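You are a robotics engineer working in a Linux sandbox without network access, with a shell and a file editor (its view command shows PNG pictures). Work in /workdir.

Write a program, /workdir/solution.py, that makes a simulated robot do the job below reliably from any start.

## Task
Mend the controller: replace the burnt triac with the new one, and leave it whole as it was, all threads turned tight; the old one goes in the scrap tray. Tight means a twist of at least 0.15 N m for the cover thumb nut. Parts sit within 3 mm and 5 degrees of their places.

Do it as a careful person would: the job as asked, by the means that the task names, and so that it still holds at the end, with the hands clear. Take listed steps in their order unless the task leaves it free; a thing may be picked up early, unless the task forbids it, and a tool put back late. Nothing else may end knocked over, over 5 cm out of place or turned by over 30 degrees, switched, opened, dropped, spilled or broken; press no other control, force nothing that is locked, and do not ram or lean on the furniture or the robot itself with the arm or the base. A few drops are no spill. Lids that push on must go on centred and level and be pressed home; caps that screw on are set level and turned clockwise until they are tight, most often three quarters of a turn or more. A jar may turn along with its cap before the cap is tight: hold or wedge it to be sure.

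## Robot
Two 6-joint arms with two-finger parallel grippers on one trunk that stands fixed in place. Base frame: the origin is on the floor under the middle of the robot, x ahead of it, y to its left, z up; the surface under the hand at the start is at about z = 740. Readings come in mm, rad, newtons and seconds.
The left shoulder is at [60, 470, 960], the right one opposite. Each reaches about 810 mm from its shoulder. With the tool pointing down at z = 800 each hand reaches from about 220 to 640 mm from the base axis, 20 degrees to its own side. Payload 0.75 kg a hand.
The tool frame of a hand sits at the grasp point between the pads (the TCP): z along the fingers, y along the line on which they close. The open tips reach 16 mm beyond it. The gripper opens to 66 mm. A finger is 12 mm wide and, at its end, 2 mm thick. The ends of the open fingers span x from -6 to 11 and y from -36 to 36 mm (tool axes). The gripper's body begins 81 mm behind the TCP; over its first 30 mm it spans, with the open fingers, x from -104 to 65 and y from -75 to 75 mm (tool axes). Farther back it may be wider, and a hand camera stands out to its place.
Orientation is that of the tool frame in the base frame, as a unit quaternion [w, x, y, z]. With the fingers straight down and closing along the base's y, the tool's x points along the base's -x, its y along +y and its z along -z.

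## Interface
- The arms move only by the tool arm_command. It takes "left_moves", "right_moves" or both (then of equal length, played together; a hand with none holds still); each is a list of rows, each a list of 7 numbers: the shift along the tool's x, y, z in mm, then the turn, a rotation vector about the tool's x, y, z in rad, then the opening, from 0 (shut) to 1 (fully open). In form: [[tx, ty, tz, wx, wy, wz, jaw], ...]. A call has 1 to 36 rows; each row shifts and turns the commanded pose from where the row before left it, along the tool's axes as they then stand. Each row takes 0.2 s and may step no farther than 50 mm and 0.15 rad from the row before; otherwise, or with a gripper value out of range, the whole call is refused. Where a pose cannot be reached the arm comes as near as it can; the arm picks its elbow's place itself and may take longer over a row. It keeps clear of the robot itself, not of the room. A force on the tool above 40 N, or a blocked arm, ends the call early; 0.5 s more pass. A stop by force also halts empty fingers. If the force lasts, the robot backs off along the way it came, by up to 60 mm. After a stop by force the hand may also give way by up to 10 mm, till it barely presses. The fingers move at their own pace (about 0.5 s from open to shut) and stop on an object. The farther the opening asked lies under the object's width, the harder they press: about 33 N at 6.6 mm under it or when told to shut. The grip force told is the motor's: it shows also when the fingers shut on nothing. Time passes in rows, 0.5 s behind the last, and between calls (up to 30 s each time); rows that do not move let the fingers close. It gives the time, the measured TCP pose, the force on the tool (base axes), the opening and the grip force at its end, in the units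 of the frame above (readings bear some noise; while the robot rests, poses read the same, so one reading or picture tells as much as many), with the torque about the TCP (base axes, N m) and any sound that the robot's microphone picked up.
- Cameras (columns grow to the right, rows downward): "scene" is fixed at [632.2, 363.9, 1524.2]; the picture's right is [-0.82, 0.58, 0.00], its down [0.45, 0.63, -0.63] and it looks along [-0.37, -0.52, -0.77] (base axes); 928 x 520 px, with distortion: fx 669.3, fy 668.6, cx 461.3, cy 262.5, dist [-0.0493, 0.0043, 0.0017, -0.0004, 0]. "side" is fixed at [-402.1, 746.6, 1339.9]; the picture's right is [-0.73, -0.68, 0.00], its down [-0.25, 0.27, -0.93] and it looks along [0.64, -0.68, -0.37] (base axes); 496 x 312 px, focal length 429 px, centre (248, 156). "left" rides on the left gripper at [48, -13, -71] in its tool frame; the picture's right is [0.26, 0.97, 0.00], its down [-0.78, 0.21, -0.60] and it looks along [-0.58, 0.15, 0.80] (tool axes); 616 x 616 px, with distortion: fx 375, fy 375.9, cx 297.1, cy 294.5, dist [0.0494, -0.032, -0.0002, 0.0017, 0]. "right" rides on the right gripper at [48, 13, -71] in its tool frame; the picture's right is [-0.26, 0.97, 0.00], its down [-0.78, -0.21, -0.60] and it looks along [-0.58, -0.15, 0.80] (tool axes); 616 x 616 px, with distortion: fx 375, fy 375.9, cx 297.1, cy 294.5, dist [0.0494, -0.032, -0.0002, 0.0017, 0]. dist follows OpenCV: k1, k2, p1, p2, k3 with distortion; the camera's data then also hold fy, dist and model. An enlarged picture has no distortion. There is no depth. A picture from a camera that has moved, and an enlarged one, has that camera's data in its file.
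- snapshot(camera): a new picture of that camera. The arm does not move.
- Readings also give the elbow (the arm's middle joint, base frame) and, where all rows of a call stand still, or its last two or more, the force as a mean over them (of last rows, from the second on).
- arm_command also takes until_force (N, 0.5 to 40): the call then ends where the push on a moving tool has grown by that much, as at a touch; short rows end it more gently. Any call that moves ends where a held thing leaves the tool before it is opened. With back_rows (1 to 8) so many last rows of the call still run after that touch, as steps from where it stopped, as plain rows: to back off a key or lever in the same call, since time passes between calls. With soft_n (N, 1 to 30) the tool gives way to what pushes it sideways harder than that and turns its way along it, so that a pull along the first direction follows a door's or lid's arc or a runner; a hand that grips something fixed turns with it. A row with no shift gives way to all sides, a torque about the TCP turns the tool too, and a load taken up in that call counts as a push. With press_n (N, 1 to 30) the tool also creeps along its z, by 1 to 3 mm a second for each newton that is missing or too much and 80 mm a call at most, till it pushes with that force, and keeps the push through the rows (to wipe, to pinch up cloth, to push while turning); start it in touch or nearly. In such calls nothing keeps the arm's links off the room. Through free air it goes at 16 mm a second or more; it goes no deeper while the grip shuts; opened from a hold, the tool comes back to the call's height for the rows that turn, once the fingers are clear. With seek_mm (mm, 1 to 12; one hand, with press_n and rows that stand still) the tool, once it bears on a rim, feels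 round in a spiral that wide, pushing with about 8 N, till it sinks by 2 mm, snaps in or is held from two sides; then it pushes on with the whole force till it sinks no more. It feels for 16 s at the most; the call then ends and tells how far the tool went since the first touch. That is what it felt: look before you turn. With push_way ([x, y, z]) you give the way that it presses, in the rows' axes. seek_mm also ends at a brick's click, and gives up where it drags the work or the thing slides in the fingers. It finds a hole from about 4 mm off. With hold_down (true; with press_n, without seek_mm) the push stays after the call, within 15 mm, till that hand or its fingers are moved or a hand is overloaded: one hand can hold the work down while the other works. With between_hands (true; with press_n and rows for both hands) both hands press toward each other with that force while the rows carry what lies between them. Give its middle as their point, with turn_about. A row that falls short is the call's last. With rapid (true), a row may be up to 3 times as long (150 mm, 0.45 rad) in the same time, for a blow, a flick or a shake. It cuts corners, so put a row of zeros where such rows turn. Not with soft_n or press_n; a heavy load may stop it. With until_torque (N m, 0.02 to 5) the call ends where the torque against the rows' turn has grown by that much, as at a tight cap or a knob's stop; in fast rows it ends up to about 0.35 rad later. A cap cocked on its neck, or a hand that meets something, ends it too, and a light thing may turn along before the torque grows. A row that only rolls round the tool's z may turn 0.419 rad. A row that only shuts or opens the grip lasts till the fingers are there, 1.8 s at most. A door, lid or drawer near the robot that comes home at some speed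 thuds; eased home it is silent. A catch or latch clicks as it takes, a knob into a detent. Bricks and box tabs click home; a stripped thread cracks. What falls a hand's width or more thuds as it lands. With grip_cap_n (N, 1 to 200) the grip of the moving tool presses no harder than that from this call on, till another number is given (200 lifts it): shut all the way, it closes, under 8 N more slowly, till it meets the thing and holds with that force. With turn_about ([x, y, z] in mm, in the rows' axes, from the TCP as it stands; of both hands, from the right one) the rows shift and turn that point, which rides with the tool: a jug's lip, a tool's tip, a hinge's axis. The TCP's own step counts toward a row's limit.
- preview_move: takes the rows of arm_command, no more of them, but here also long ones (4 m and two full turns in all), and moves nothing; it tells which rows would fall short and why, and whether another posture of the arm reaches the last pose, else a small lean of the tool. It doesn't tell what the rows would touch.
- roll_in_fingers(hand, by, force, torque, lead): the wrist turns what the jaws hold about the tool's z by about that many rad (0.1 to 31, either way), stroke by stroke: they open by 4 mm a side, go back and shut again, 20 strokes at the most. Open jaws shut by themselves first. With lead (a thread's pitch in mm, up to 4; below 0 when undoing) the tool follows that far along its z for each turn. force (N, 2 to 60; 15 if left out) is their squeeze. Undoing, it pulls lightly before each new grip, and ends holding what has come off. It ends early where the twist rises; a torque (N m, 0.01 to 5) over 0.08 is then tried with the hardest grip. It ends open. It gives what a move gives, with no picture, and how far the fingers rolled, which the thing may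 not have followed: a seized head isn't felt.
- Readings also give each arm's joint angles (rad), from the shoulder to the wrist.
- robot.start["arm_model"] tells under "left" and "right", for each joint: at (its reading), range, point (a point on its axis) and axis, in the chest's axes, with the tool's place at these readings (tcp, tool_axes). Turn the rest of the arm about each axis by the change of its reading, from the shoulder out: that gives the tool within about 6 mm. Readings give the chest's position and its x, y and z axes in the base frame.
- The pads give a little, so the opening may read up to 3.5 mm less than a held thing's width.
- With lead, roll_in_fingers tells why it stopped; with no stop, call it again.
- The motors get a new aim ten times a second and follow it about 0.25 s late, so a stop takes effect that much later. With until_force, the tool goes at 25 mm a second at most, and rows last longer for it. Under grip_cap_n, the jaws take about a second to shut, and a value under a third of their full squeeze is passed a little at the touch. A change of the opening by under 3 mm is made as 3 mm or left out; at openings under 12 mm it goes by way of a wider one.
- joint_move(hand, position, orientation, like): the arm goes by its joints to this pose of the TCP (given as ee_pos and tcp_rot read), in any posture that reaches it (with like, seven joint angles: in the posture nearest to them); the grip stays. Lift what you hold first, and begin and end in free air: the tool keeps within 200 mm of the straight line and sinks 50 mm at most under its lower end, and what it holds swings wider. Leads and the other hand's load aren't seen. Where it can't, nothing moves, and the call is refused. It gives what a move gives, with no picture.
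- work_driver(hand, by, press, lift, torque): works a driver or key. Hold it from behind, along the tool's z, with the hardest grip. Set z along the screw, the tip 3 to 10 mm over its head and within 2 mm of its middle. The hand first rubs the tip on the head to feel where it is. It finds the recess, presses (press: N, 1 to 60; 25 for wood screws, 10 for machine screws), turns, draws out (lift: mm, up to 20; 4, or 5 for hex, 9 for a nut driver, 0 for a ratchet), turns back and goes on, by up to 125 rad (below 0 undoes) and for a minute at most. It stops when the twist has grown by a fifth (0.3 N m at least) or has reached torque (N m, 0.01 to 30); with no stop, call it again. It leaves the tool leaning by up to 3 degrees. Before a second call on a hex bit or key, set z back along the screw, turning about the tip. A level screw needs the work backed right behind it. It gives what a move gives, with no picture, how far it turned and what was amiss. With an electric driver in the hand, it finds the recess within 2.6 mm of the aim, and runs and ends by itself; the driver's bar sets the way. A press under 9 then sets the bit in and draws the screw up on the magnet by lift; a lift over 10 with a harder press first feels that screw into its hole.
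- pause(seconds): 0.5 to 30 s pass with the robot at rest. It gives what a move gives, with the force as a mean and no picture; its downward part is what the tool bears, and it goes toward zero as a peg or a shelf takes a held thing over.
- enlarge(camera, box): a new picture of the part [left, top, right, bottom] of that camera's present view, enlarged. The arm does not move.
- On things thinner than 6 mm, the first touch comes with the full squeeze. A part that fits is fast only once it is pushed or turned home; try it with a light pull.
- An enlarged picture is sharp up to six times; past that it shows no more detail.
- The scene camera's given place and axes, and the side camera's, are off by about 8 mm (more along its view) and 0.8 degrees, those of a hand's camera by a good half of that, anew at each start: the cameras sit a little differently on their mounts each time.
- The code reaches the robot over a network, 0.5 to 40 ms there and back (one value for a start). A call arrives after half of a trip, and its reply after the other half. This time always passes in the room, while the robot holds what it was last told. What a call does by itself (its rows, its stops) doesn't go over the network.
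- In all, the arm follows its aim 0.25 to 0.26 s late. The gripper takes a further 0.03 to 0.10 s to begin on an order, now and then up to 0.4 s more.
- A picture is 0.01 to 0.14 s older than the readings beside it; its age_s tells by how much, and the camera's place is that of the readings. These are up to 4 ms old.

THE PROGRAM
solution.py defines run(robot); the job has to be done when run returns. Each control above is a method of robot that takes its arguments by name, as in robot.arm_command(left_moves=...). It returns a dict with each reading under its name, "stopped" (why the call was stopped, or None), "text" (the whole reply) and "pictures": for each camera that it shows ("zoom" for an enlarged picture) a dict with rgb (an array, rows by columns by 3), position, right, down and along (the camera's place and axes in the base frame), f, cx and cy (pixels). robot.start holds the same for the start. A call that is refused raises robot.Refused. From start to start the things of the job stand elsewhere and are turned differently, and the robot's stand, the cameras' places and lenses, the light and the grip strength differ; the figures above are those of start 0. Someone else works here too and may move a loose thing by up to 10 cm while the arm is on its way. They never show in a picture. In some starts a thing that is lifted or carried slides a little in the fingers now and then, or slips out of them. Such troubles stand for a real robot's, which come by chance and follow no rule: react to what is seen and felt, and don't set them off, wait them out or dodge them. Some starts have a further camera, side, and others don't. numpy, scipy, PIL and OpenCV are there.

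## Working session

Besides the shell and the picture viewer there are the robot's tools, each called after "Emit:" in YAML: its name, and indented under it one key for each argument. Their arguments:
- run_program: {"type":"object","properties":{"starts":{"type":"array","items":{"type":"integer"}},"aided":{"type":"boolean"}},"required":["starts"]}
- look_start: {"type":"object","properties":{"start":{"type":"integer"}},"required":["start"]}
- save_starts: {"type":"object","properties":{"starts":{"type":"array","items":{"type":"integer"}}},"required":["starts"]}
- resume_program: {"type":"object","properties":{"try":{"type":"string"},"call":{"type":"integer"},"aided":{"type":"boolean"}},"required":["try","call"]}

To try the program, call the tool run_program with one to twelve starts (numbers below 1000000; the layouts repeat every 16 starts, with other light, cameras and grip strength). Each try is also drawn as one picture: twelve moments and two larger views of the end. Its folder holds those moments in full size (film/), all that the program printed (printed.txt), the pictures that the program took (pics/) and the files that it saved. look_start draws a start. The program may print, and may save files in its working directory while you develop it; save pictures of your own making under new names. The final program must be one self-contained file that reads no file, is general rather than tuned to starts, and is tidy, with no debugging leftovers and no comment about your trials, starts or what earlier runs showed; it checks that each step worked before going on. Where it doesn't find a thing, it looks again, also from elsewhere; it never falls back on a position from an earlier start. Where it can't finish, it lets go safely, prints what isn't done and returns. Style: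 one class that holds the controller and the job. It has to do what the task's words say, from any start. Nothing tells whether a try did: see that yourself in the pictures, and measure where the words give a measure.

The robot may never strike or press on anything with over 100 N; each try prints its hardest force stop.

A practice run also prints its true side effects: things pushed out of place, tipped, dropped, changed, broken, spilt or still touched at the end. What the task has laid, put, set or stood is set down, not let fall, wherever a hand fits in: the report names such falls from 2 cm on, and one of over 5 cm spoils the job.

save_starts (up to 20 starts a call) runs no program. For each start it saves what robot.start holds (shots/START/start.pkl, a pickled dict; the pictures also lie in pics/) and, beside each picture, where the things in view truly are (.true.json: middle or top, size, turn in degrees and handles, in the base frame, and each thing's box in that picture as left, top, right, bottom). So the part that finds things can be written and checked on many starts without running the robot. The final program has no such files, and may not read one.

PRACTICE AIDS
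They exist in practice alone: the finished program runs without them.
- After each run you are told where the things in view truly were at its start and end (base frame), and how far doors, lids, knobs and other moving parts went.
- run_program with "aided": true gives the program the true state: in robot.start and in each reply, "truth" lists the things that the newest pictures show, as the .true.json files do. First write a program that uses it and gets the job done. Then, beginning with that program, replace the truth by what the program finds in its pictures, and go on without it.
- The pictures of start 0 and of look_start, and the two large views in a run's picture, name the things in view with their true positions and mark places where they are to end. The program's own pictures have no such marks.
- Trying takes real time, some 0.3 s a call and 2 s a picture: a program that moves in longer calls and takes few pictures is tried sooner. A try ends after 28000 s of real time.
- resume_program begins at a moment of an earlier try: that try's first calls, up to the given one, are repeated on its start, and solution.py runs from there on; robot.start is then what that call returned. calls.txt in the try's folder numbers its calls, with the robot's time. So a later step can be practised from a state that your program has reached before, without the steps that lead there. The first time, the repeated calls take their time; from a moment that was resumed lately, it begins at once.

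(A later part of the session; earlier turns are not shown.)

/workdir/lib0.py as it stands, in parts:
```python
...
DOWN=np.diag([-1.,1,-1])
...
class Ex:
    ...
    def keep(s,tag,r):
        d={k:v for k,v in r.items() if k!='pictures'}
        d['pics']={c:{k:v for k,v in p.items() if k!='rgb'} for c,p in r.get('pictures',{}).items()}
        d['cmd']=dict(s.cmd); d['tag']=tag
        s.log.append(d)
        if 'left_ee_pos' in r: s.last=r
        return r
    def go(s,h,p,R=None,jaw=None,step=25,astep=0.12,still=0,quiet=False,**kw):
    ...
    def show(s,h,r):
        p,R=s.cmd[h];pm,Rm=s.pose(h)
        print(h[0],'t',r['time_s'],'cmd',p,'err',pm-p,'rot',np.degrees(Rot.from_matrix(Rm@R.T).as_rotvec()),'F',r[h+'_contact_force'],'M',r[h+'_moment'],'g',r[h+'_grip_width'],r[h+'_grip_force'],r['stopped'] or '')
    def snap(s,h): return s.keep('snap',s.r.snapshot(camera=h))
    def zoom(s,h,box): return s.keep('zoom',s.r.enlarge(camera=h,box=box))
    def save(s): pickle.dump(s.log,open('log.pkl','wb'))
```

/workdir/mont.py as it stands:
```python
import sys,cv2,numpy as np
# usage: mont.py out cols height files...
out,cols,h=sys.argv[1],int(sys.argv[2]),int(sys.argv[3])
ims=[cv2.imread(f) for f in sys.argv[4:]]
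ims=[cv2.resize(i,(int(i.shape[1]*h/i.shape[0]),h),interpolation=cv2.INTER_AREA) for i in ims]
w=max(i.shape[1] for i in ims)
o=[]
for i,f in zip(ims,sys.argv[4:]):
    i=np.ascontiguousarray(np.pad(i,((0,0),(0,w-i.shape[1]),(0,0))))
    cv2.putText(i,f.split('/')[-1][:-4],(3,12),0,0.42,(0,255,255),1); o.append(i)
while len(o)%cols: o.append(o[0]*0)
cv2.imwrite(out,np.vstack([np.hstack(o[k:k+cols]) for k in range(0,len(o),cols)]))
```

```bash
cd /workdir; ls runs/003_start0 runs/003_start0/pics | tr '\n' ' '; cut -c1-130 runs/003_start0/printed.txt | head -60;  python3 mont.py view/a.png 4 440 $(ls runs/003_start0/pics/*_right.png | tail -8)
```

```text
runs/003_start0: calls.txt film film.png log.pkl pics printed.txt solution.py  runs/003_start0/pics: 000_left.json 000_left.png 000_right.json 000_right.png 000_scene.json 000_scene.png 000_side.json 000_side.png 002_right.json 002_right.png 004_right.json 004_right.png 006_right.json 006_right.png 009_right.json 009_right.png 011_right.json 011_right.png 013_right.json 013_right.png 101_right.json 101_right.png 103_right.json 103_right.png r t 2.2 cmd [ 400. -120.  950.] err [-3.1 -0.7 -0.6] rot [-0.23  0.34  0.  ] F [-3.3, -2.7, -0.5] M [0.01, 0.02, -0.02] g 65.9 0.0
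r t 3.3 cmd [ 444. -123.  900.] err [-3.5  0.3 -1.2] rot [-0.23  0.34 -0.46] F [-3.8, -2.6, -0.1] M [0.0, 0.04, -0.08] g 65.9 0.1 
r t 4.3 cmd [ 444. -123.  860.] err [0.7 3.7 5.1] rot [ 0.34 -0.34 -0.46] F [0.2, -0.3, 1.3] M [-0.04, 0.04, -0.06] g 65.9 0.1 
r t 5.1 cmd [ 444. -123.  840.] err [1.  3.7 4.8] rot [ 0.34 -0.23 -0.11] F [0.0, -0.3, 1.0] M [0.0, 0.03, -0.02] g 65.9 0.0 
r t 6.0 cmd [ 444. -163.  840.] err [-0.2  3.9 -7.6] rot [-0.34  1.03 -0.23] F [2.7, 3.0, -1.1] M [0.0, 0.08, -0.06] g 65.9 0.0 
r t 7.7 cmd [444. -31. 840.] err [ 0.4  0.9 -1.7] rot [-0.23  0.46  0.34] F [-4.8, -5.1, -0.1] M [0.03, 0.01, 0.05] g 65.9 0.2 
r t 8.5 cmd [444. -31. 840.] err [ 0.9  1.2 -0.7] rot [-0.23  0.46  0.34] F [-4.9, -6.2, -0.3] M [0.05, -0.01, 0.07] g 65.9 0.1 
r t 9.2 cmd [444. -31. 840.] err [ 0.9  1.3 -0.6] rot [-0.23  0.46  0.34] F [-5.1, -4.9, -0.7] M [0.03, -0.02, 0.05] g 65.9 0.1 
r t 9.9 cmd [444. -31. 840.] err [ 1.   1.3 -0.6] rot [-0.23  0.46  0.34] F [-4.1, -5.5, 0.4] M [0.07, 0.02, 0.08] g 65.9 0.0 
r t 10.7 cmd [445. -31. 840.] err [ 0.   1.4 -0.6] rot [-0.23  0.46  0.34] F [-3.2, -4.1, 0.9] M [-0.01, -0.03, 0.01] g 65.9 0.1 
r t 11.4 cmd [446. -31. 840.] err [-0.4  2.  -1.7] rot [-0.34  0.46  0.34] F [-4.5, -5.4, -0.4] M [0.03, 0.01, 0.01] g 65.9 0.0 
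r t 12.1 cmd [447. -31. 840.] err [-0.7  2.7 -1.6] rot [-0.23  0.46  0.34] F [-4.7, -6.7, 0.6] M [0.04, 0.0, -0.01] g 65.9 0.0 
r t 12.8 cmd [448. -31. 840.] err [-1.5  2.8 -0.3] rot [-0.23  0.46  0.34] F [-5.7, -4.6, 0.5] M [0.07, -0.03, 0.06] g 65.9 0.1 
r t 13.5 cmd [449. -31. 840.] err [-1.9  2.2 -0.2] rot [-0.23  0.46  0.23] F [-5.0, -5.1, 0.7] M [-0.01, -0.04, -0.02] g 65.9 0.0 
r t 14.3 cmd [450. -31. 840.] err [-1.5  2.8  0.2] rot [-0.23  0.46  0.23] F [-4.9, -5.5, 0.5] M [0.07, -0.01, -0.03] g 65.9 0.0 
r t 15.0 cmd [449. -31. 840.] err [-0.1  3.3 -0.8] rot [-0.11  0.34  0.23] F [2.6, 2.7, 0.8] M [0.04, 0.05, -0.01] g 65.9 0.0 
r t 15.7 cmd [448. -31. 840.] err [-0.7  1.3 -7.3] rot [-0.46  0.69  0.23] F [2.7, 2.6, -0.3] M [0.01, 0.02, -0.01] g 65.9 0.0 
r t 16.4 cmd [447. -31. 840.] err [ -0.9   0.1 -11.3] rot [-0.8   0.92  0.23] F [4.9, 4.7, -0.2] M [0.02, 0.07, -0.01] g 65.9 0.1 
r t 17.1 cmd [446. -31. 840.] err [  0.    0.  -11.5] rot [-0.8   0.92  0.23] F [5.1, 6.7, -1.7] M [-0.01, 0.05, -0.01] g 65.9 0.1
r t 17.9 cmd [445. -31. 840.] err [  0.   -1.2 -12.8] rot [-1.03  1.15  0.11] F [5.1, 7.0, -0.8] M [-0.05, 0.05, 0.04] g 65.9 0.0 
r t 18.6 cmd [444. -31. 840.] err [  0.9  -1.2 -12.7] rot [-1.03  1.15  0.11] F [5.5, 6.7, -0.6] M [-0.02, 0.05, 0.02] g 65.9 0.0 
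r t 19.3 cmd [443. -31. 840.] err [  1.7  -1.7 -13.5] rot [-1.03  1.15  0.11] F [6.1, 5.2, -1.3] M [-0.03, 0.04, 0.06] g 65.9 0.0 
r t 20.0 cmd [442. -31. 840.] err [  2.2  -2.2 -13.3] rot [-1.03  1.15  0.11] F [6.5, 6.3, -0.9] M [-0.04, 0.0, 0.05] g 65.9 0.1 
r t 20.8 cmd [441. -31. 840.] err [  1.6  -2.  -12.7] rot [-1.03  1.15  0.11] F [6.5, 6.1, -1.2] M [-0.01, 0.03, 0.03] g 65.9 0.0 
r t 21.5 cmd [440. -31. 840.] err [  2.2  -2.3 -13. ] rot [-1.03  1.15  0.11] F [5.4, 5.7, -0.3] M [-0.03, 0.01, 0.03] g 65.9 0.1 
r t 22.2 cmd [439. -31. 840.] err [  1.9  -2.2 -13.5] rot [-1.03  1.15  0.11] F [5.5, 6.1, -0.9] M [0.02, 0.03, 0.05] g 65.9 0.1 
r t 22.9 cmd [438. -31. 840.] err [  1.7  -2.3 -13.7] rot [-1.03  1.15  0.  ] F [5.3, 6.2, -1.2] M [0.0, 0.05, 0.05] g 65.9 0.1 
r t 23.6 cmd [439. -31. 840.] err [  0.4  -2.2 -13.6] rot [-1.03  1.15  0.11] F [3.3, 3.3, -1.4] M [0.07, 0.0, 0.05] g 65.9 0.0 
r t 24.4 cmd [440. -31. 840.] err [ -1.   -2.6 -13.1] rot [-1.15  1.15  0.11] F [-1.6, -1.1, -1.2] M [0.02, -0.01, 0.01] g 65.9 0.
r t 25.1 cmd [441. -31. 840.] err [ -1.2  -1.8 -10.5] rot [-1.03  1.03  0.11] F [-1.7, -2.0, -1.2] M [0.03, 0.01, 0.03] g 65.9 0.0
r t 25.8 cmd [442. -31. 840.] err [-0.6  0.2 -5.5] rot [-0.57  0.69  0.11] F [-3.2, -3.7, -1.2] M [0.05, -0.03, 0.0] g 65.9 0.1 
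r t 26.5 cmd [443. -31. 840.] err [-0.5  1.4 -1.3] rot [-0.34  0.34  0.11] F [-3.6, -5.5, 0.6] M [0.02, 0.0, -0.02] g 65.9 0.1 
r t 27.3 cmd [444. -31. 840.] err [-0.8  2.4  0.6] rot [-0.23  0.34  0.11] F [-4.4, -5.1, 0.0] M [0.02, 0.0, -0.03] g 65.9 0.1 
r t 28.1 cmd [444. -30. 840.] err [-0.2  1.6 -0.3] rot [-0.34  0.34  0.11] F [-5.0, -4.9, -0.1] M [0.07, -0.01, 0.05] g 65.9 0.1 
r t 28.8 cmd [444. -29. 840.] err [ 0.2  1.1 -0.2] rot [-0.34  0.34  0.11] F [-4.8, -6.2, -0.2] M [0.07, 0.0, -0.06] g 65.9 0.1 
r t 29.5 cmd [444. -28. 840.] err [0.2 0.2 0.1] rot [-0.23  0.34  0.11] F [-4.7, -5.2, -0.5] M [0.06, -0.02, 0.0] g 65.9 0.1 
r t 30.2 cmd [444. -27. 840.] err [ 0.9 -0.1 -1.1] rot [-0.34  0.34  0.11] F [-4.2, -5.4, 0.0] M [0.07, -0.01, 0.04] g 65.9 0.1 
r t 30.9 cmd [444. -26. 840.] err [ 1.6 -0.3 -0.3] rot [-0.34  0.34  0.11] F [-5.2, -6.1, -0.4] M [0.02, 0.0, 0.03] g 65.9 0.0 
r t 31.7 cmd [444. -25. 840.] err [ 2.  -0.6 -0.1] rot [-0.34  0.34  0.11] F [-5.2, -6.2, 0.9] M [0.06, 0.0, 0.02] g 65.9 0.1 
r t 32.4 cmd [444. -26. 840.] err [ 1.7  0.4 -2.1] rot [-0.34  0.34  0.11] F [1.6, 2.1, 0.4] M [-0.04, 0.04, 0.04] g 65.9 0.1 
r t 33.1 cmd [444. -27. 840.] err [ 0.6  0.  -6.9] rot [-0.57  0.69  0.11] F [3.1, 3.4, 1.2] M [-0.02, 0.06, 0.03] g 65.9 0.0 
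r t 33.8 cmd [444. -28. 840.] err [ 0.5  0.9 -7.2] rot [-0.57  0.69  0.11] F [3.5, 4.3, 0.8] M [-0.01, 0.02, 0.0] g 65.9 0.1 
r t 34.5 cmd [444. -29. 840.] err [ -1.    0.  -12.6] rot [-1.03  1.03  0.11] F [5.5, 6.5, -0.4] M [0.01, 0.06, 0.01] g 65.9 0.0 
r t 35.3 cmd [444. -30. 840.] err [ -1.1   0.8 -12.9] rot [-1.03  1.03  0.11] F [5.7, 6.9, -0.6] M [-0.02, 0.04, -0.01] g 65.9 0.1
r t 36.0 cmd [444. -31. 840.] err [ -2.1   0.6 -12.7] rot [-1.03  1.15  0.11] F [5.7, 6.6, -0.2] M [-0.04, 0.05, 0.02] g 65.9 0.0 
r t 36.7 cmd [444. -32. 840.] err [ -2.6   0.9 -13.2] rot [-1.03  1.15  0.11] F [5.2, 6.3, -0.9] M [-0.05, 0.04, -0.02] g 65.9 0.1
r t 37.4 cmd [444. -33. 840.] err [ -2.4   1.5 -13.2] rot [-1.03  1.15  0.  ] F [6.6, 5.7, -0.3] M [-0.04, 0.0, -0.05] g 65.9 0.0 
r t 38.1 cmd [444. -34. 840.] err [ -2.8   1.6 -12.5] rot [-1.03  1.03  0.  ] F [4.9, 5.6, -1.2] M [-0.01, 0.05, -0.06] g 65.9 0.1
r t 38.9 cmd [444. -35. 840.] err [ -2.6   2.3 -12.4] rot [-1.03  1.03 -0.11] F [4.8, 6.0, -0.2] M [0.0, 0.04, -0.01] g 65.9 0.1 
r t 39.6 cmd [444. -36. 840.] err [ -1.8   1.6 -12.7] rot [-1.03  1.03 -0.11] F [5.8, 5.9, -0.2] M [-0.01, 0.07, -0.07] g 65.9 0.0
r t 40.3 cmd [444. -37. 840.] err [ -2.3   1.4 -12.7] rot [-1.03  1.15  0.  ] F [6.0, 6.6, -0.3] M [-0.05, 0.06, -0.04] g 65.9 0.1
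r t 41.0 cmd [444. -36. 840.] err [ -2.7  -0.4 -12.6] rot [-1.15  1.15  0.  ] F [0.7, 0.5, -1.0] M [0.05, -0.02, -0.03] g 65.9 0.0
r t 41.8 cmd [444. -35. 840.] err [-1.8 -0.4 -9.7] rot [-1.03  1.03  0.  ] F [-1.8, -1.8, -1.1] M [0.02, -0.02, -0.04] g 65.9 0.0 
r t 42.5 cmd [444. -34. 840.] err [-1.6 -0.9 -8.6] rot [-0.92  0.92  0.  ] F [-2.1, -3.1, -0.7] M [0.05, 0.04, -0.02] g 65.9 0.0 
r t 43.2 cmd [444. -33. 840.] err [-0.7 -0.9 -6.4] rot [-0.69  0.8   0.  ] F [-2.6, -3.7, -0.5] M [0.07, 0.0, 0.0] g 65.9 0.0 
r t 43.9 cmd [444. -32. 840.] err [-0.6 -1.8 -6.2] rot [-0.69  0.69  0.  ] F [-2.9, -3.1, 0.0] M [0.02, -0.03, 0.01] g 65.9 0.1 
r t 44.6 cmd [444. -31. 840.] err [ 0.9 -1.4 -0.8] rot [-0.34  0.34  0.  ] F [-4.8, -5.4, -0.7] M [0.03, -0.03, 0.03] g 65.9 0.0 
r t 45.4 cmd [444. -31. 841.] err [ 0.9 -0.8  0.5] rot [-0.34  0.34  0.  ] F [-3.6, -5.7, -0.5] M [0.04, -0.02, 0.0] g 65.9 0.1 
r t 46.1 cmd [444. -31. 842.] err [ 1.2 -0.6  0.7] rot [-0.34  0.34  0.  ] F [-5.6, -5.3, 0.2] M [0.04, -0.01, 0.02] g 65.9 0.1 
r t 46.8 cmd [444. -31. 843.] err [ 1.2 -0.5 -0.3] rot [-0.34  0.34  0.  ] F [-2.2, -2.2, -0.6] M [0.04, 0.03, 0.04] g 65.9 0.0 
```

View /workdir/view/a.png

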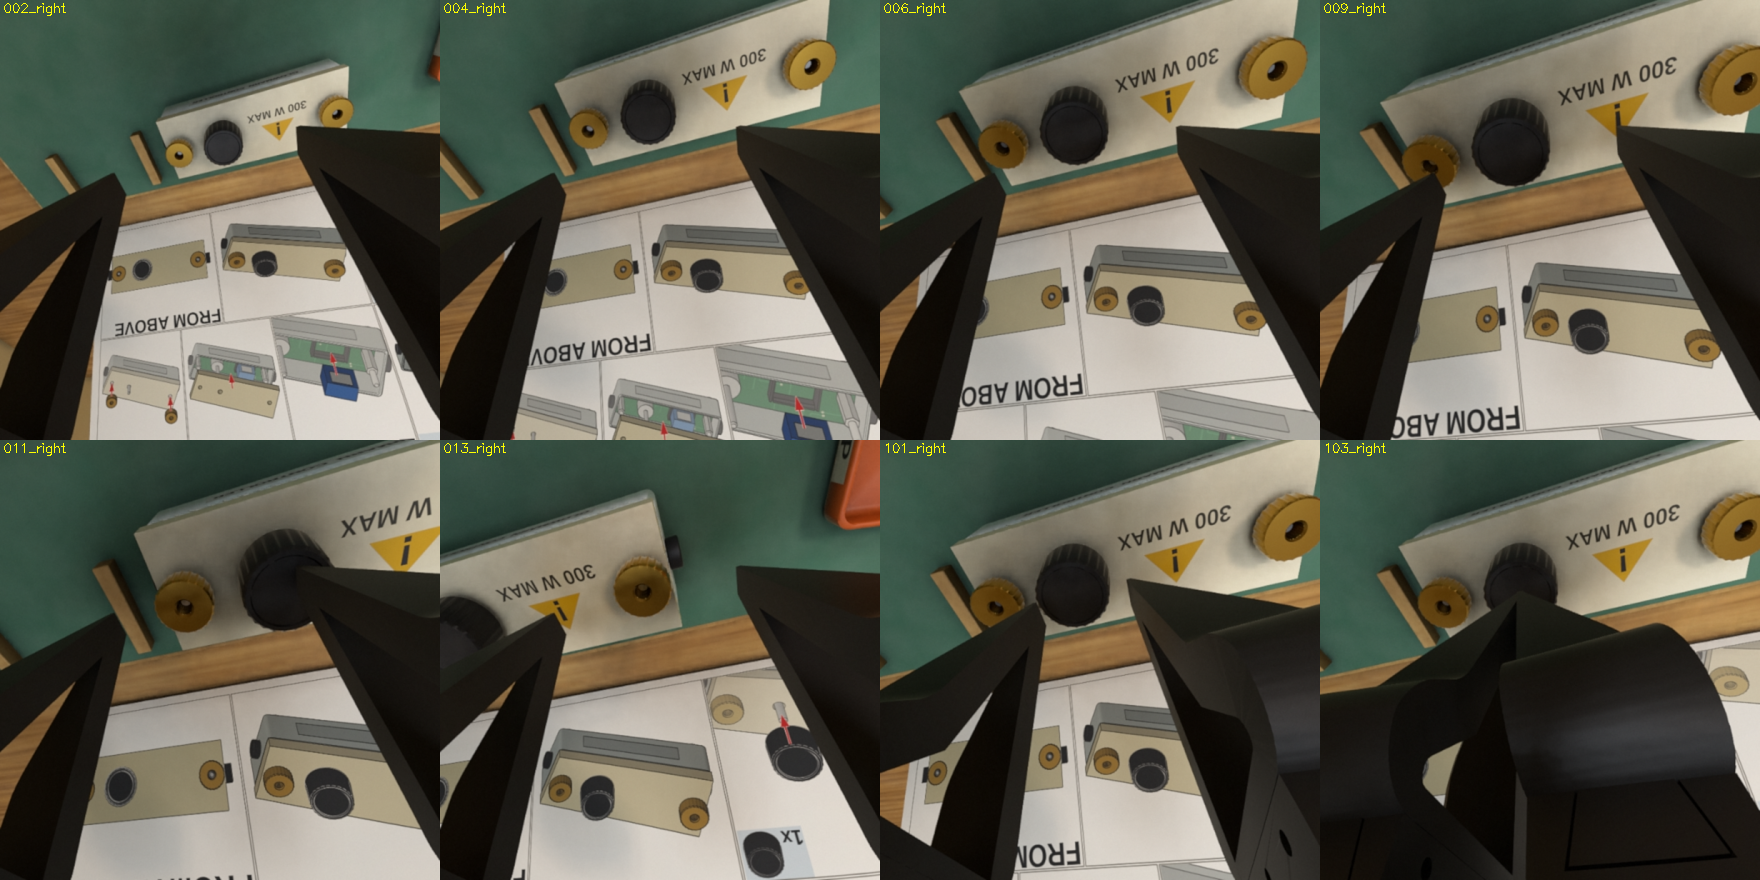

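```bash
cd /workdir; cat > kin.py <<'EOF'
import numpy as np
from scipy.spatial.transform import Rotation as Rot
class Kin:
    def __init__(s,model,chest=(0,0,960)):
        k=[0,1,3,4,5,6]
        s.q0=np.array(model['at'])[k]; s.pt=np.array(model['point'])[k]+chest; s.ax=np.array(model['axis'])[k]
        s.ax/=np.linalg.norm(s.ax,axis=1)[:,None]
        s.p=np.array(model['tcp'])+chest; s.R=Rot.from_matrix(np.array(model['tool_axes']).T).as_matrix()
    def fk(s,q,jac=False):
        R=np.eye(3);t=np.zeros(3);A=[];P=[]
        for a,c,d in zip(s.ax,s.pt,q-s.q0):
            A.append(R@a);P.append(R@c+t)
            r=Rot.from_rotvec(a*d).as_matrix(); t=t+R@(c-r@c); R=R@r
        p=R@s.p+t
        if not jac: return p,R@s.R
        A=np.array(A);P=np.array(P)
        return p,R@s.R,np.vstack([np.cross(A,p-P).T,A.T])
    def ik(s,p,R,q):
        q=np.array(q,float)
        for i in range(60):
            p1,R1,J=s.fk(q,True); e=np.r_[p-p1,200*Rot.from_matrix(R@R1.T).as_rotvec()]; J[3:]*=200
            d=np.linalg.solve(J.T@J+4*np.eye(6),J.T@e); q+=d*min(1,0.3/max(abs(d).max(),1e-9))
            if abs(d).max()<1e-6:break
        return q
EOF
python3 -c "
import pickle,numpy as np
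from kin import *
np.set_printoptions(precision=1,suppress=True,linewidth=160)
st=pickle.load(open('shots/0/start.pkl','rb'))
K=Kin(st['arm_model']['right'])
for i in range(5): print(np.linalg.norm(K.pt[i+1]-K.pt[i]))
L=pickle.load(open('runs/003_start0/log.pkl','rb'))
for d in L:
    if d['tag']!='go':continue
    q=np.array(d['right_joint angles'])[[0,1,3,4,5,6]]
    p,R=K.fk(q); qc=K.ik(*d['cmd']['right'],q)
    print(p-d['right_ee_pos'],'qc',qc*1000,'e',(q-qc)*1000,d['right_contact_force'])
" | awk 'NR<40 || NR>60'
```

```text
48.0
305.83948404350934
199.96374671424817
100.01924814754408
104.7180022727707
[-0.3 -0.1  0.4] qc [ 799.8  482.5 1250.4    0.5 1409.3  798.8] e [ 3.2 -6.5 11.6  1.5  0.7  2.2] [-3.3, -2.7, -0.5]
[-0.4  0.2  0.3] qc [ 734.7  631.9 1164.9    0.5 1345.5  733.7] e [ 5.3 -3.9 10.1  1.5  0.5 11.3] [-3.8, -2.6, -0.1]
[ 0.1 -0.3  0.2] qc [ 734.7  674.6 1226.9    0.5 1240.8  733.7] e [  3.3  -2.6 -13.9   1.5   7.2  11.3] [0.2, -0.3, 1.3]
[0.3 0.1 0.1] qc [ 734.7  700.9 1249.6    0.6 1191.8  733.6] e [  3.3   1.1 -19.6   1.4  12.2   4.4] [0.0, -0.3, 1.0]
[0.1 0.5 0. ] qc [ 674.3  615.3 1407.2    0.5 1119.9  673.2] e [  4.7  30.7 -28.2   6.5  14.1   3.8] [2.7, 3.0, -1.1]
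[-0.2 -0.   0.1] qc [ 852.1 1003.2  672.5    0.6 1466.6  851.1] e [ -0.1  19.8 -33.5   2.4  22.4  -8.1] [-4.8, -5.1, -0.1]
[-0.3  0.2  0. ] qc [ 852.1 1003.2  672.5    0.6 1466.6  851.1] e [ -0.1  22.8 -42.5   2.4  27.4  -6.1] [-4.9, -6.2, -0.3]
[-0.3  0.1 -0.1] qc [ 852.1 1003.2  672.5    0.6 1466.6  851.1] e [ -0.1  22.8 -42.5   2.4  27.4  -6.1] [-5.1, -4.9, -0.7]
[-0.1  0.4  0.5] qc [ 852.1 1003.2  672.5    0.6 1466.6  851.1] e [ -0.1  22.8 -44.5   2.4  27.4  -6.1] [-4.1, -5.5, 0.4]
[-0.1  0.3  0.5] qc [ 850.8 1007.9  663.3    0.6 1471.1  849.8] e [  1.2  18.1 -35.3   2.4  22.9  -4.8] [-3.2, -4.1, 0.9]
[-0.2  0.2  0.5] qc [ 849.5 1012.7  653.8    0.6 1475.7  848.5] e [  2.5  22.3 -39.8   2.4  25.3  -3.5] [-4.5, -5.4, -0.4]
[-0.1  0.5  0.5] qc [ 848.2 1017.6  644.2    0.6 1480.4  847.3] e [  3.8  24.4 -44.2   2.4  25.6  -2.3] [-4.7, -6.7, 0.6]
[-0.4  0.3  0.1] qc [ 846.9 1022.6  634.4    0.6 1485.2  846. ] e [  5.1  21.4 -41.4   2.4  27.8  -1. ] [-5.7, -4.6, 0.5]
[0.3 0.6 0.9] qc [ 845.6 1027.8  624.3    0.6 1490.2  844.7] e [  4.4  17.2 -36.3   2.4  24.8   0.3] [-5.0, -5.1, 0.7]
[ 0.3 -0.2  0.4] qc [ 844.4 1033.1  613.9    0.6 1495.3  843.4] e [  3.6  22.9 -46.9   2.4  31.7   1.6] [-4.9, -5.5, 0.5]
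[0.5 0.  0.1] qc [ 845.6 1027.8  624.3    0.6 1490.2  844.7] e [  2.4  28.2 -53.3   2.4  27.8   0.3] [2.6, 2.7, 0.8]
[ 0.1 -0.2  0.4] qc [ 846.9 1022.6  634.4    0.6 1485.2  846. ] e [  1.1  33.4 -42.4   2.4  24.8  -1. ] [2.7, 2.6, -0.3]
[ 0.3 -0.2 -0.1] qc [ 848.2 1017.6  644.2    0.6 1480.4  847.3] e [ -0.2  38.4 -37.2   2.4  20.6  -2.3] [4.9, 4.7, -0.2]
[ 0.4 -0.1  0.1] qc [ 849.5 1012.7  653.8    0.6 1475.7  848.5] e [ -1.5  43.3 -46.8   2.4  25.3  -3.5] [5.1, 6.7, -1.7]
[ 0.4 -0.1  0.2] qc [ 850.8 1007.9  663.3    0.6 1471.1  849.8] e [ -2.8  43.1 -42.3   2.4  24.9  -4.8] [5.1, 7.0, -0.8]
[ 0.5 -0.1  0.1] qc [ 852.1 1003.2  672.5    0.6 1466.6  851.1] e [ -4.1  47.8 -51.5   2.4  29.4  -6.1] [5.5, 6.7, -0.6]
[ 0.3 -0.1  0.3] qc [ 853.4  998.5  681.5    0.6 1462.2  852.4] e [ -5.4  46.5 -46.5   2.4  24.8  -7.4] [6.1, 5.2, -1.3]
[-0.1 -0.5 -0.3] qc [ 854.6  994.   690.4    0.6 1457.8  853.7] e [ -6.6  46.  -44.4   2.4  26.2  -7.7] [6.5, 6.3, -0.9]
[ 0.5 -0.1  0.2] qc [ 855.9  989.6  699.1    0.6 1453.6  855. ] e [ -5.9  43.4 -43.1   2.4  24.4  -7. ] [6.5, 6.1, -1.2]
[ 0.4 -0.4 -0.4] qc [ 857.2  985.2  707.6    0.6 1449.4  856.3] e [ -7.2  44.8 -42.6   2.4  23.6  -8.3] [5.4, 5.7, -0.3]
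[-0.1  0.1 -0.5] qc [ 858.5  980.9  716.     0.6 1445.3  857.6] e [ -5.5  44.1 -39.    2.4  20.7  -7.6] [5.5, 6.1, -0.9]
[-0.4  0.2  0.2] qc [ 859.9  976.6  724.3    0.6 1441.3  858.9] e [ -4.9  41.4 -35.3   2.4  19.7  -6.9] [5.3, 6.2, -1.2]
[-0.1  0.1  0.1] qc [ 858.5  980.9  716.     0.6 1445.3  857.6] e [ -3.5  37.1 -27.    2.4  15.7  -5.6] [3.3, 3.3, -1.4]
[ 0.1  0.3 -0.1] qc [ 857.2  985.2  707.6    0.6 1449.4  856.3] e [ -2.2  32.8 -19.6   2.4  14.6  -4.3] [-1.6, -1.1, -1.2]
[-0.1  0.2 -0. ] qc [ 855.9  989.6  699.1    0.6 1453.6  855. ] e [ -0.9  28.4 -20.1   2.4  16.4  -3. ] [-1.7, -2.0, -1.2]
[-0.2 -0.  -0.3] qc [ 854.6  994.   690.4    0.6 1457.8  853.7] e [  0.4  24.  -27.4   2.4  19.2  -1.7] [-3.2, -3.7, -1.2]
[-0.2 -0.  -0.3] qc [ 853.4  998.5  681.5    0.6 1462.2  852.4] e [  1.6  19.5 -32.5   2.4  22.8  -0.4] [-3.6, -5.5, 0.6]
[-0.1 -0.1  0.5] qc [ 852.1 1003.2  672.5    0.6 1466.6  851.1] e [  2.9  17.8 -38.5   2.4  27.4   0.9] [-4.4, -5.1, 0.0]
[-0.1  0.4 -0. ] qc [ 853.2 1008.6  661.9    0.6 1471.7  852.2] e [  1.8  21.4 -40.9   2.4  27.3  -0.2] [-5.0, -4.9, -0.1]
[ 0.2 -0.7  0.1] qc [ 850.9  997.9  682.8    0.6 1461.5  850. ] e [ -2.9  16.1 -10.8   1.4  13.5  -2. ] [-2.9, -3.1, 0.0]
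[ 0.5 -0.2  0.3] qc [ 852.1 1003.2  672.5    0.6 1466.6  851.1] e [ -4.1  10.8 -19.5   1.4  17.4  -3.1] [-4.8, -5.4, -0.7]
[ 0.6 -0.7  0.1] qc [ 852.1 1002.4  670.6    0.6 1469.2  851.1] e [ -4.1  11.6 -24.6   1.4  21.8  -3.1] [-3.6, -5.7, -0.5]
[ 0.5 -0.6 -0.2] qc [ 852.1 1001.7  668.6    0.6 1471.9  851.1] e [ -4.1  14.3 -29.6   1.4  24.1  -3.1] [-5.6, -5.3, 0.2]
[-0.4  0.1 -0.2] qc [ 852.1 1001.   666.7    0.6 1474.6  851.1] e [ -2.1  15.  -27.7   1.4  21.4  -3.1] [-2.2, -2.2, -0.6]
[-0.1  0.4  0.4] qc [ 852.1 1000.3  664.7    0.6 1477.3  851.1] e [ -2.1  15.7 -27.7   1.4  18.7  -3.1] [-1.8, -3.3, 0.1]
[-0.2  0.2  0.4] qc [ 852.1  999.6  662.6    0.6 1480.   851.1] e [ -2.1  16.4 -25.6   1.4  21.   -3.1] [-4.1, -4.7, -0.2]
[-0.2  0.2  0.3] qc [ 852.1  999.   660.5    0.6 1482.7  851.1] e [ -2.1  17.  -23.5   1.4  18.3  -3.1] [-0.7, -0.3, -0.7]
[-0.4 -0.   0. ] qc [ 852.1  999.6  662.6    0.6 1480.   851.1] e [ -2.1  16.4 -28.6   1.4  23.   -3.1] [-4.6, -5.3, -0.5]
[-0.3  0.3  0. ] qc [ 852.1 1000.3  664.7    0.6 1477.3  851.1] e [ -2.1  15.7 -30.7   1.4  19.7  -3.1] [-1.0, -1.0, 0.2]
[-0.1  0.6  0.7] qc [ 852.1 1001.   666.7    0.6 1474.6  851.1] e [ -2.1  15.  -34.7   1.4  22.4  -3.1] [-2.6, -3.2, 0.2]
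[-0.1  0.5  0.1] qc [ 852.1 1001.7  668.6    0.6 1471.9  851.1] e [ -2.1  17.3 -36.6   1.4  25.1  -3.1] [-4.0, -3.9, 0.7]
[-0.2  0.3  0.2] qc [ 852.1 1002.4  670.6    0.6 1469.2  851.1] e [ -2.1  16.6 -38.6   1.4  26.8  -3.1] [-1.0, -2.9, 1.1]
[-0.1  0.2  0.2] qc [ 852.1 1003.2  672.5    0.6 1466.6  851.1] e [ -2.1  15.8 -38.5   1.4  22.4  -3.1] [1.8, 1.6, 1.0]
[-0.1  0.4  0.6] qc [ 852.1 1003.9  674.4    0.6 1464.   851.1] e [ -2.1  15.1 -37.4   1.4  20.   -3.1] [1.9, 2.4, 0.6]
[-0.1  0.4  0.7] qc [ 852.1 1004.7  676.2    0.6 1461.3  851.1] e [ -2.1  14.3 -39.2   1.4  22.7  -3.1] [-0.5, -0.5, 0.7]
[-0.3  0.1  0.3] qc [ 852.1 1005.5  678.     0.6 1458.7  851.1] e [ -2.1  13.5 -39.    1.4  23.3  -3.1] [0.4, 0.2, 1.1]
[-0.4 -0.2 -0.4] qc [ 852.1 1006.3  679.8    0.6 1456.1  851.1] e [ -2.1  14.7 -40.8   1.4  23.9  -3.1] [0.2, 0.0, 1.2]
[-0.1  0.2 -0.2] qc [ 852.1 1007.1  681.6    0.6 1453.6  851.1] e [ -2.1  13.9 -32.6   1.4  17.4  -3.1] [1.9, 1.3, 1.2]
[0.  0.4 0.3] qc [ 852.1 1007.9  683.3    0.6 1451.   851.1] e [ -2.1  13.1 -34.3   1.4  20.   -3.1] [-1.2, -2.0, 0.7]
[-0.1 -0.2 -0.5] qc [ 852.1 1007.1  681.6    0.6 1453.6  851.1] e [ -2.1  17.9 -32.6   1.4  19.4  -3.1] [1.2, 0.6, -0.1]
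[-0.  -0.2 -0.4] qc [ 852.1 1006.3  679.8    0.6 1456.1  851.1] e [ -2.1  18.7 -30.8   1.4  16.9  -3.1] [-0.6, -0.7, 1.3]
[-0.1 -0.3 -0.5] qc [ 852.1 1005.5  678.     0.6 1458.7  851.1] e [ -2.1  19.5 -29.    1.4  19.3  -3.1] [-2.3, -1.3, -0.7]
[-0.1 -0.3 -0.5] qc [ 852.1 1004.7  676.2    0.6 1461.3  851.1] e [ -2.1  20.3 -27.2   1.4  18.7  -3.1] [-2.1, -2.6, 0.2]
[-0.1 -0.3 -0.6] qc [ 852.1 1003.9  674.4    0.6 1464.   851.1] e [ -2.1  21.1 -25.4   1.4  16.   -3.1] [-1.8, -3.3, 0.1]
[-0.1 -0.3 -0.6] qc [ 852.1 1003.2  672.5    0.6 1466.6  851.1] e [ -2.1  21.8 -23.5   1.4  13.4  -3.1] [-0.3, 0.2, -0.1]
[ 0.4  0.1 -0.2] qc [ 734.7  674.6 1226.9    0.5 1240.8  733.7] e [ 5.3 20.4 -6.9 -0.5  0.2 10.3] [3.4, 4.4, -1.0]
[0.4 0.1 0.3] qc [ 734.7  674.6 1226.9    0.5 1240.8  733.7] e [ 5.3 18.4 -3.9 -0.5  0.2  8.3] [3.2, 3.7, -1.4]
```

```bash
cd /workdir; cat > e2.py <<'EOF'
def run(robot):
    e=Ex(robot); h='right'
    K=Kin(robot.start['arm_model'][h])
    def q(): return np.array(e.last[h+'_joint angles'])[[0,1,3,4,5,6]]
    e.go(h,(420,-110,900),DOWN)
    p=np.array([430,-100,890.])
    r=e.keep('jm',robot.joint_move(hand=h,position=list(p),orientation=[0,0,1,0])); e.cmd[h]=(p,DOWN); e.show(h,r)
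    q0=K.ik(p,DOWN,q())
    e.snap(h); e.zoom(h,[100,0,600,330]); e.zoom(h,[180,100,380,260])
    for j in range(6):
        A=[0.016,0.03,0.03,0.05,0.04,0.04][j]
        for k,d in enumerate([.25,.5,.75,1,.75,.5,.25,0,-.25,-.5,-.75,-1,-.75,-.5,-.25,0]):
            qq=q0.copy(); qq[j]+=d*A
            e.go(h,*K.fk(qq),quiet=True); e.log[-1]['qc']=qq; e.log[-1]['j']=j
            e.snap(h)
    e.save()
EOF
cat lib0.py kin.py e2.py > solution.py
```

```text
(no output)
```

Emit:
run_program:
  starts: [0]

```text
start 0: the program ran to its end; ended at 77 s after 197 calls; force stops 0; side effects: none; picture: runs/004_start0/film.png
truly, at the start (base frame, mm): cream cover middle [444.0, -97.0, 790.0], turned -90.0 degrees; triac middle [312.0, 59.0, 759.0], turned 140.0 degrees; cover thumb nut middle [444.0, -31.0, 801.0], turned -90.0 degrees; cover thumb nut middle [444.0, -163.0, 801.0], turned -90.0 degrees; black controller knob middle [444.0, -123.0, 807.0], turned -90.0 degrees; scrap tray top [412.0, 108.0, 755.0], turned -8.0 degrees; scrap tray middle [412.0, 108.0, 760.0], turned -8.0 degrees; controller housing middle [444.0, -97.0, 781.0], turned -90.0 degrees; green project board middle [399.0, -97.0, 751.0], turned -90.0 degrees; controller leaflet middle [648.0, -118.0, 873.0], turned -90.0 degrees
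truly, at the end (base frame, mm): cream cover middle [444.0, -97.0, 790.0], turned -90.0 degrees; triac middle [312.0, 59.0, 759.0], turned 140.0 degrees; cover thumb nut middle [444.0, -31.0, 801.0], turned -90.0 degrees; cover thumb nut middle [444.0, -163.0, 801.0], turned -90.0 degrees; black controller knob middle [444.0, -123.0, 807.0], turned -90.0 degrees; scrap tray top [412.0, 108.0, 755.0], turned -8.0 degrees; controller housing middle [444.0, -97.0, 781.0], turned -90.0 degrees; green project board middle [399.0, -97.0, 751.0], turned -90.0 degrees; controller leaflet middle [648.0, -118.0, 873.0], turned -90.0 degrees; scrap tray middle [412.0, 108.0, 760.0], turned -8.0 degrees
r t 2.6 cmd [ 420. -110.  900.] err [-3.8  1.   1.5] rot [-0.23  0.34  0.  ] F [-2.9, -3.5, -0.5] M [-0.03, 0.05, -0.04] g 65.9 0.1 
r t 3.4 cmd [ 430. -100.  890.] err [-5.5 -2.5 -9.7] rot [-0.92  1.03 -0.11] F [-3.7, -2.3, -0.5] M [0.01, -0.02, -0.04] g 65.9 0.1
```

```bash
cd /workdir; R=$(ls -d runs/* | tail -1); echo $R; ls $R/pics | head -16 | tr '\n' ' '; python3 mont.py view/a.png 3 616 $(ls $R/pics/*.png | sed -n 5,7p)
```

```text
runs/004_start0
000_left.json 000_left.png 000_right.json 000_right.png 000_scene.json 000_scene.png 000_side.json 000_side.png 003_right.json 003_right.png 004_zoom.json 004_zoom.png 005_zoom.json 005_zoom.png 007_right.json 007_right.png 
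```

View /workdir/view/a.png

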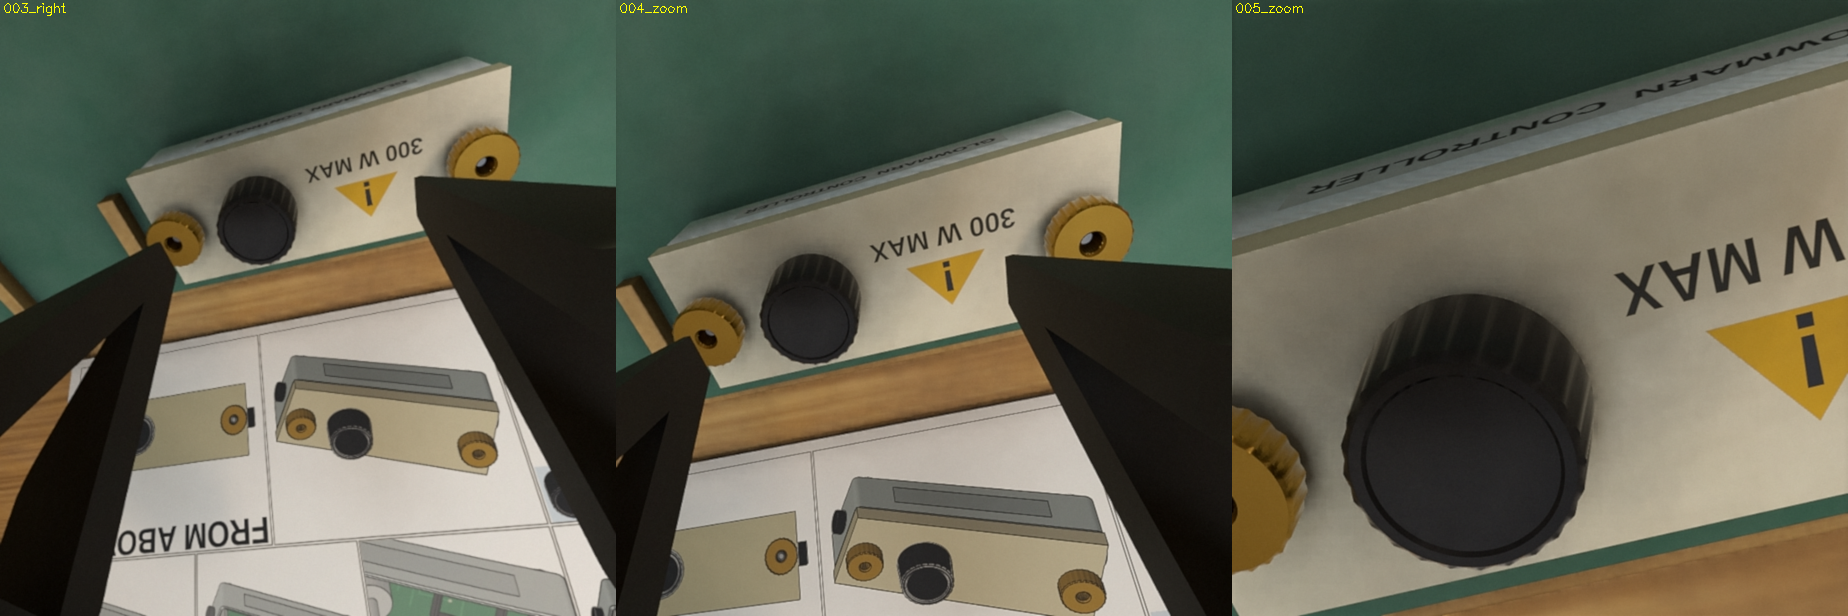

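```bash
cd /workdir; cat > vis0.py <<'EOF'
import numpy as np, cv2, json
from scipy.spatial.transform import Rotation as Rot
from scipy import ndimage as ndi
def mkT(R=np.eye(3),p=(0,0,0)):
    T=np.eye(4);T[:3,:3]=R;T[:3,3]=p;return T
def inv(T): return mkT(T[:3,:3].T,-T[:3,:3].T@T[:3,3])
def expT(x): return mkT(Rot.from_rotvec(x[3:6]).as_matrix(),x[:3])
def logT(T): return np.r_[T[:3,3],Rot.from_matrix(T[:3,:3]).as_rotvec()]
def app(T,P): return P@T[:3,:3].T+T[:3,3]
class View:
    def __init__(s,pic):
        s.rgb=pic['rgb']; s.f=np.array([pic['f'],pic.get('fy',pic['f'])]); s.c=np.array([pic['cx'],pic['cy']])-0.5
        s.d=np.array(pic.get('dist',[0]*5),float)
        s.T=mkT(Rot.from_matrix(np.c_[pic['right'],pic['down'],pic['along']]).as_matrix(),pic['position'])
        s.im=cv2.GaussianBlur(s.rgb.astype(np.float32),(0,0),0.8); s.log=np.log(s.im+8); s.h,s.w=s.rgb.shape[:2]
    def proj(s,P):
        z=np.maximum(P[...,2],1);x=P[...,0]/z;y=P[...,1]/z;r=np.minimum(x*x+y*y,2.5);k1,k2,p1,p2,k3=s.d
        g=1+r*(k1+r*(k2+r*k3))
        return np.stack([x*g+2*p1*x*y+p2*(r+2*x*x),y*g+p1*(r+2*y*y)+2*p2*x*y],-1)*s.f+s.c
    def ray(s,uv):
        K=np.array([[s.f[0],0,s.c[0]],[0,s.f[1],s.c[1]],[0,0,1]])
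        x=cv2.undistortPoints(np.array(uv,float).reshape(-1,1,2),K,s.d).reshape(-1,2); return np.c_[x,np.ones(len(x))]
def load(fn):
    p=json.load(open(fn[:-4]+'.json')); p['rgb']=cv2.imread(fn)[...,::-1].copy(); return View(p)
def seg(a,b,step=2.,trim=1.):
    a=np.array(a,float);b=np.array(b,float);L=np.linalg.norm(b-a);t=(b-a)/L
    u=np.linspace(trim,L-trim,max(2,int(L/step)));return np.c_[a+u[:,None]*t,np.tile(t,(len(u),1))]
def poly(pts,**k): return np.vstack([seg(pts[i],pts[(i+1)%len(pts)],**k) for i in range(len(pts))])
def circ(c,r,n=36,a0=0,a1=2*np.pi):
    a=np.linspace(a0,a1,n,endpoint=False);z=0*a
    return np.c_[c[0]+r*np.cos(a),c[1]+r*np.sin(a),c[2]+z,-np.sin(a),np.cos(a),z]
def search(v,uv,n,reach):
    s=np.arange(-reach-1.5,reach+1.51,0.5);t=n[:,::-1]*[1,-1]
    pr=0
    for k in(-1,0,1):
        g=(uv[:,None]+s[None,:,None]*n[:,None]+k*t[:,None]).astype(np.float32)
        pr=pr+cv2.remap(v.im,g[...,0],g[...,1],cv2.INTER_LINEAR,borderMode=cv2.BORDER_REPLICATE)/3
    G=np.linalg.norm(pr[:,2:]-pr[:,:-2],axis=2);s=s[1:-1]
    pk=(G[:,1:-1]>=G[:,2:])&(G[:,1:-1]>G[:,:-2]);sc=np.minimum(G[:,1:-1],25)*pk*np.exp(-0.5*(s[1:-1]/reach)**2*2)
    i=sc.argmax(1)+1;r=np.arange(len(uv));a,b,c=G[r,i-1],G[r,i],G[r,i+1]
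    d=s[i]+0.25*(a-c)/np.minimum(a-2*b+c,-1e-6)
    ok=(sc.max(1)>3)&(uv[:,0]>2)&(uv[:,1]>2)&(uv[:,0]<v.w-3)&(uv[:,1]<v.h-3)&(pr.max(2).min(1)>-1)
    lo=np.minimum(pr[r,np.maximum(i-4,0)].max(1),pr[r,np.minimum(i+6,pr.shape[1]-1)].max(1))
    return d,ok,lo
def fit(v,M,T,reaches=(8,5,3,2,2),dark=45):
    # T: object in camera
    for reach in reaches:
        uv=v.proj(app(T,M[:,:3]));t=v.proj(app(T,M[:,:3]+0.1*M[:,3:6]))-uv;t/=np.linalg.norm(t,axis=1)[:,None]+1e-12;n=t[:,::-1]*[1,-1]
        d,ok,lo=search(v,uv,n,reach);ok&=lo>dark;tg=uv+d[:,None]*n
        for it in range(5):
            f=lambda x:((v.proj(app(T@expT(x),M[:,:3]))-tg)*n).sum(1)
            r=f(np.zeros(6));J=np.array([(f(e*1e-4)-r)/1e-4 for e in np.eye(6)]).T
            w=ok/(1+(r/(reach/4))**2)**2
            H=J.T@(J*w[:,None])+1e-3*np.eye(6);T=T@expT(-np.linalg.solve(H,J.T@(w*r)))
    return T,r,ok,tg
def draw(v,items,fn,sc=1):
    im=cv2.resize(v.rgb[...,::-1],None,fx=sc,fy=sc,interpolation=cv2.INTER_CUBIC)
    for uv,col in items:
        for p in uv:
            if abs(p).max()<5000: cv2.circle(im,tuple(np.round(((p+.5)*sc-.5)*16).astype(int).tolist()),14,col,-1,cv2.LINE_AA,4)
    cv2.imwrite(fn,im)
EOF
cat > a1.py <<'EOF'
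from vis0 import *
import glob,pickle
np.set_printoptions(precision=2,suppress=True,linewidth=170)
R='runs/004_start0/'
v=load(R+'pics/003_right.png')
W=mkT(p=(444,-97,751))
obj=np.array([[-29,-78,44],[-29,78,44],[29,-78,44],[0,66,57],[0,-66,57.]])
uv=np.array([[128,177],[511,66],[184,284],[487,164],[174,242.]])
T0=inv(v.T)@W
ok,rv,tv=cv2.solvePnP(obj,v.ray(uv)[:,:2].copy(),np.eye(3),None,cv2.Rodrigues(T0[:3,:3])[0],T0[:3,3].copy().reshape(3,1),True)
T=expT(np.r_[tv.ravel(),rv.ravel()])
M=poly([[-29,-78,44],[29,-78,44],[29,78,44],[-29,78,44]],step=1)
M=np.vstack([M,seg([-29,-78,34],[-29,78,34])])
T,r,ok,tg=fit(v,M,T)
print(ok.mean(),np.median(abs(r[ok])))
C=W@inv(T);print(C[:3,3],v.T[:3,3],np.degrees(Rot.from_matrix(C[:3,:3]@v.T[:3,:3].T).as_rotvec()))
def back(uv,z):
    d=v.ray(uv)@inv(T)[:3,:3].T;o=inv(T)[:3,3];return o+d*((z-o[2])/d[:,2])[:,None]
print(back([[335,187],[396,172],[372,215]],44))
print(back([[200,287],[410,236]],0),back([[200,340],[440,290]],-11))
X=np.vstack([circ((0,66,57),12),circ((0,-66,57),12),circ((0,-26,65),17),circ((0,-26,46),17),seg([65,-200,0],[65,200,0])])
for nm in['004_zoom','005_zoom']:
    z=load(R+'pics/'+nm+'.png');T2,r,ok2,tg2=fit(z,M,T);print(logT(inv(T)@T2))
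draw(v,[(v.proj(app(T,M[:,:3])),(0,0,255)),(v.proj(app(T,X[:,:3])),(255,255,0))],'view/a.png',2)
pickle.dump(C@inv(v.T),open('view/D.pkl','wb'))
im=cv2.imread('view/a.png');cv2.imwrite('view/a.png',im[80:720,160:1130])
EOF
python3 a1.py
```

```text
0.8241106719367589 0.09000488855879404
[378.92 -83.89 954.08] [377.5 -88.8 952. ] [-0.46 -1.15 -0.57]
[[-1.98  8.99 44.  ]
 [-1.58 35.02 44.  ]
 [15.21 22.49 44.  ]]
[[ 59.88 -94.13   0.  ]
 [ 56.83  44.87   0.  ]] [[ 114.65 -121.62  -11.  ]
 [ 111.36   62.61  -11.  ]]
[-0.02  0.   -0.04  0.    0.    0.  ]
[ 0.17 -0.22  0.08  0.   -0.    0.  ]
```

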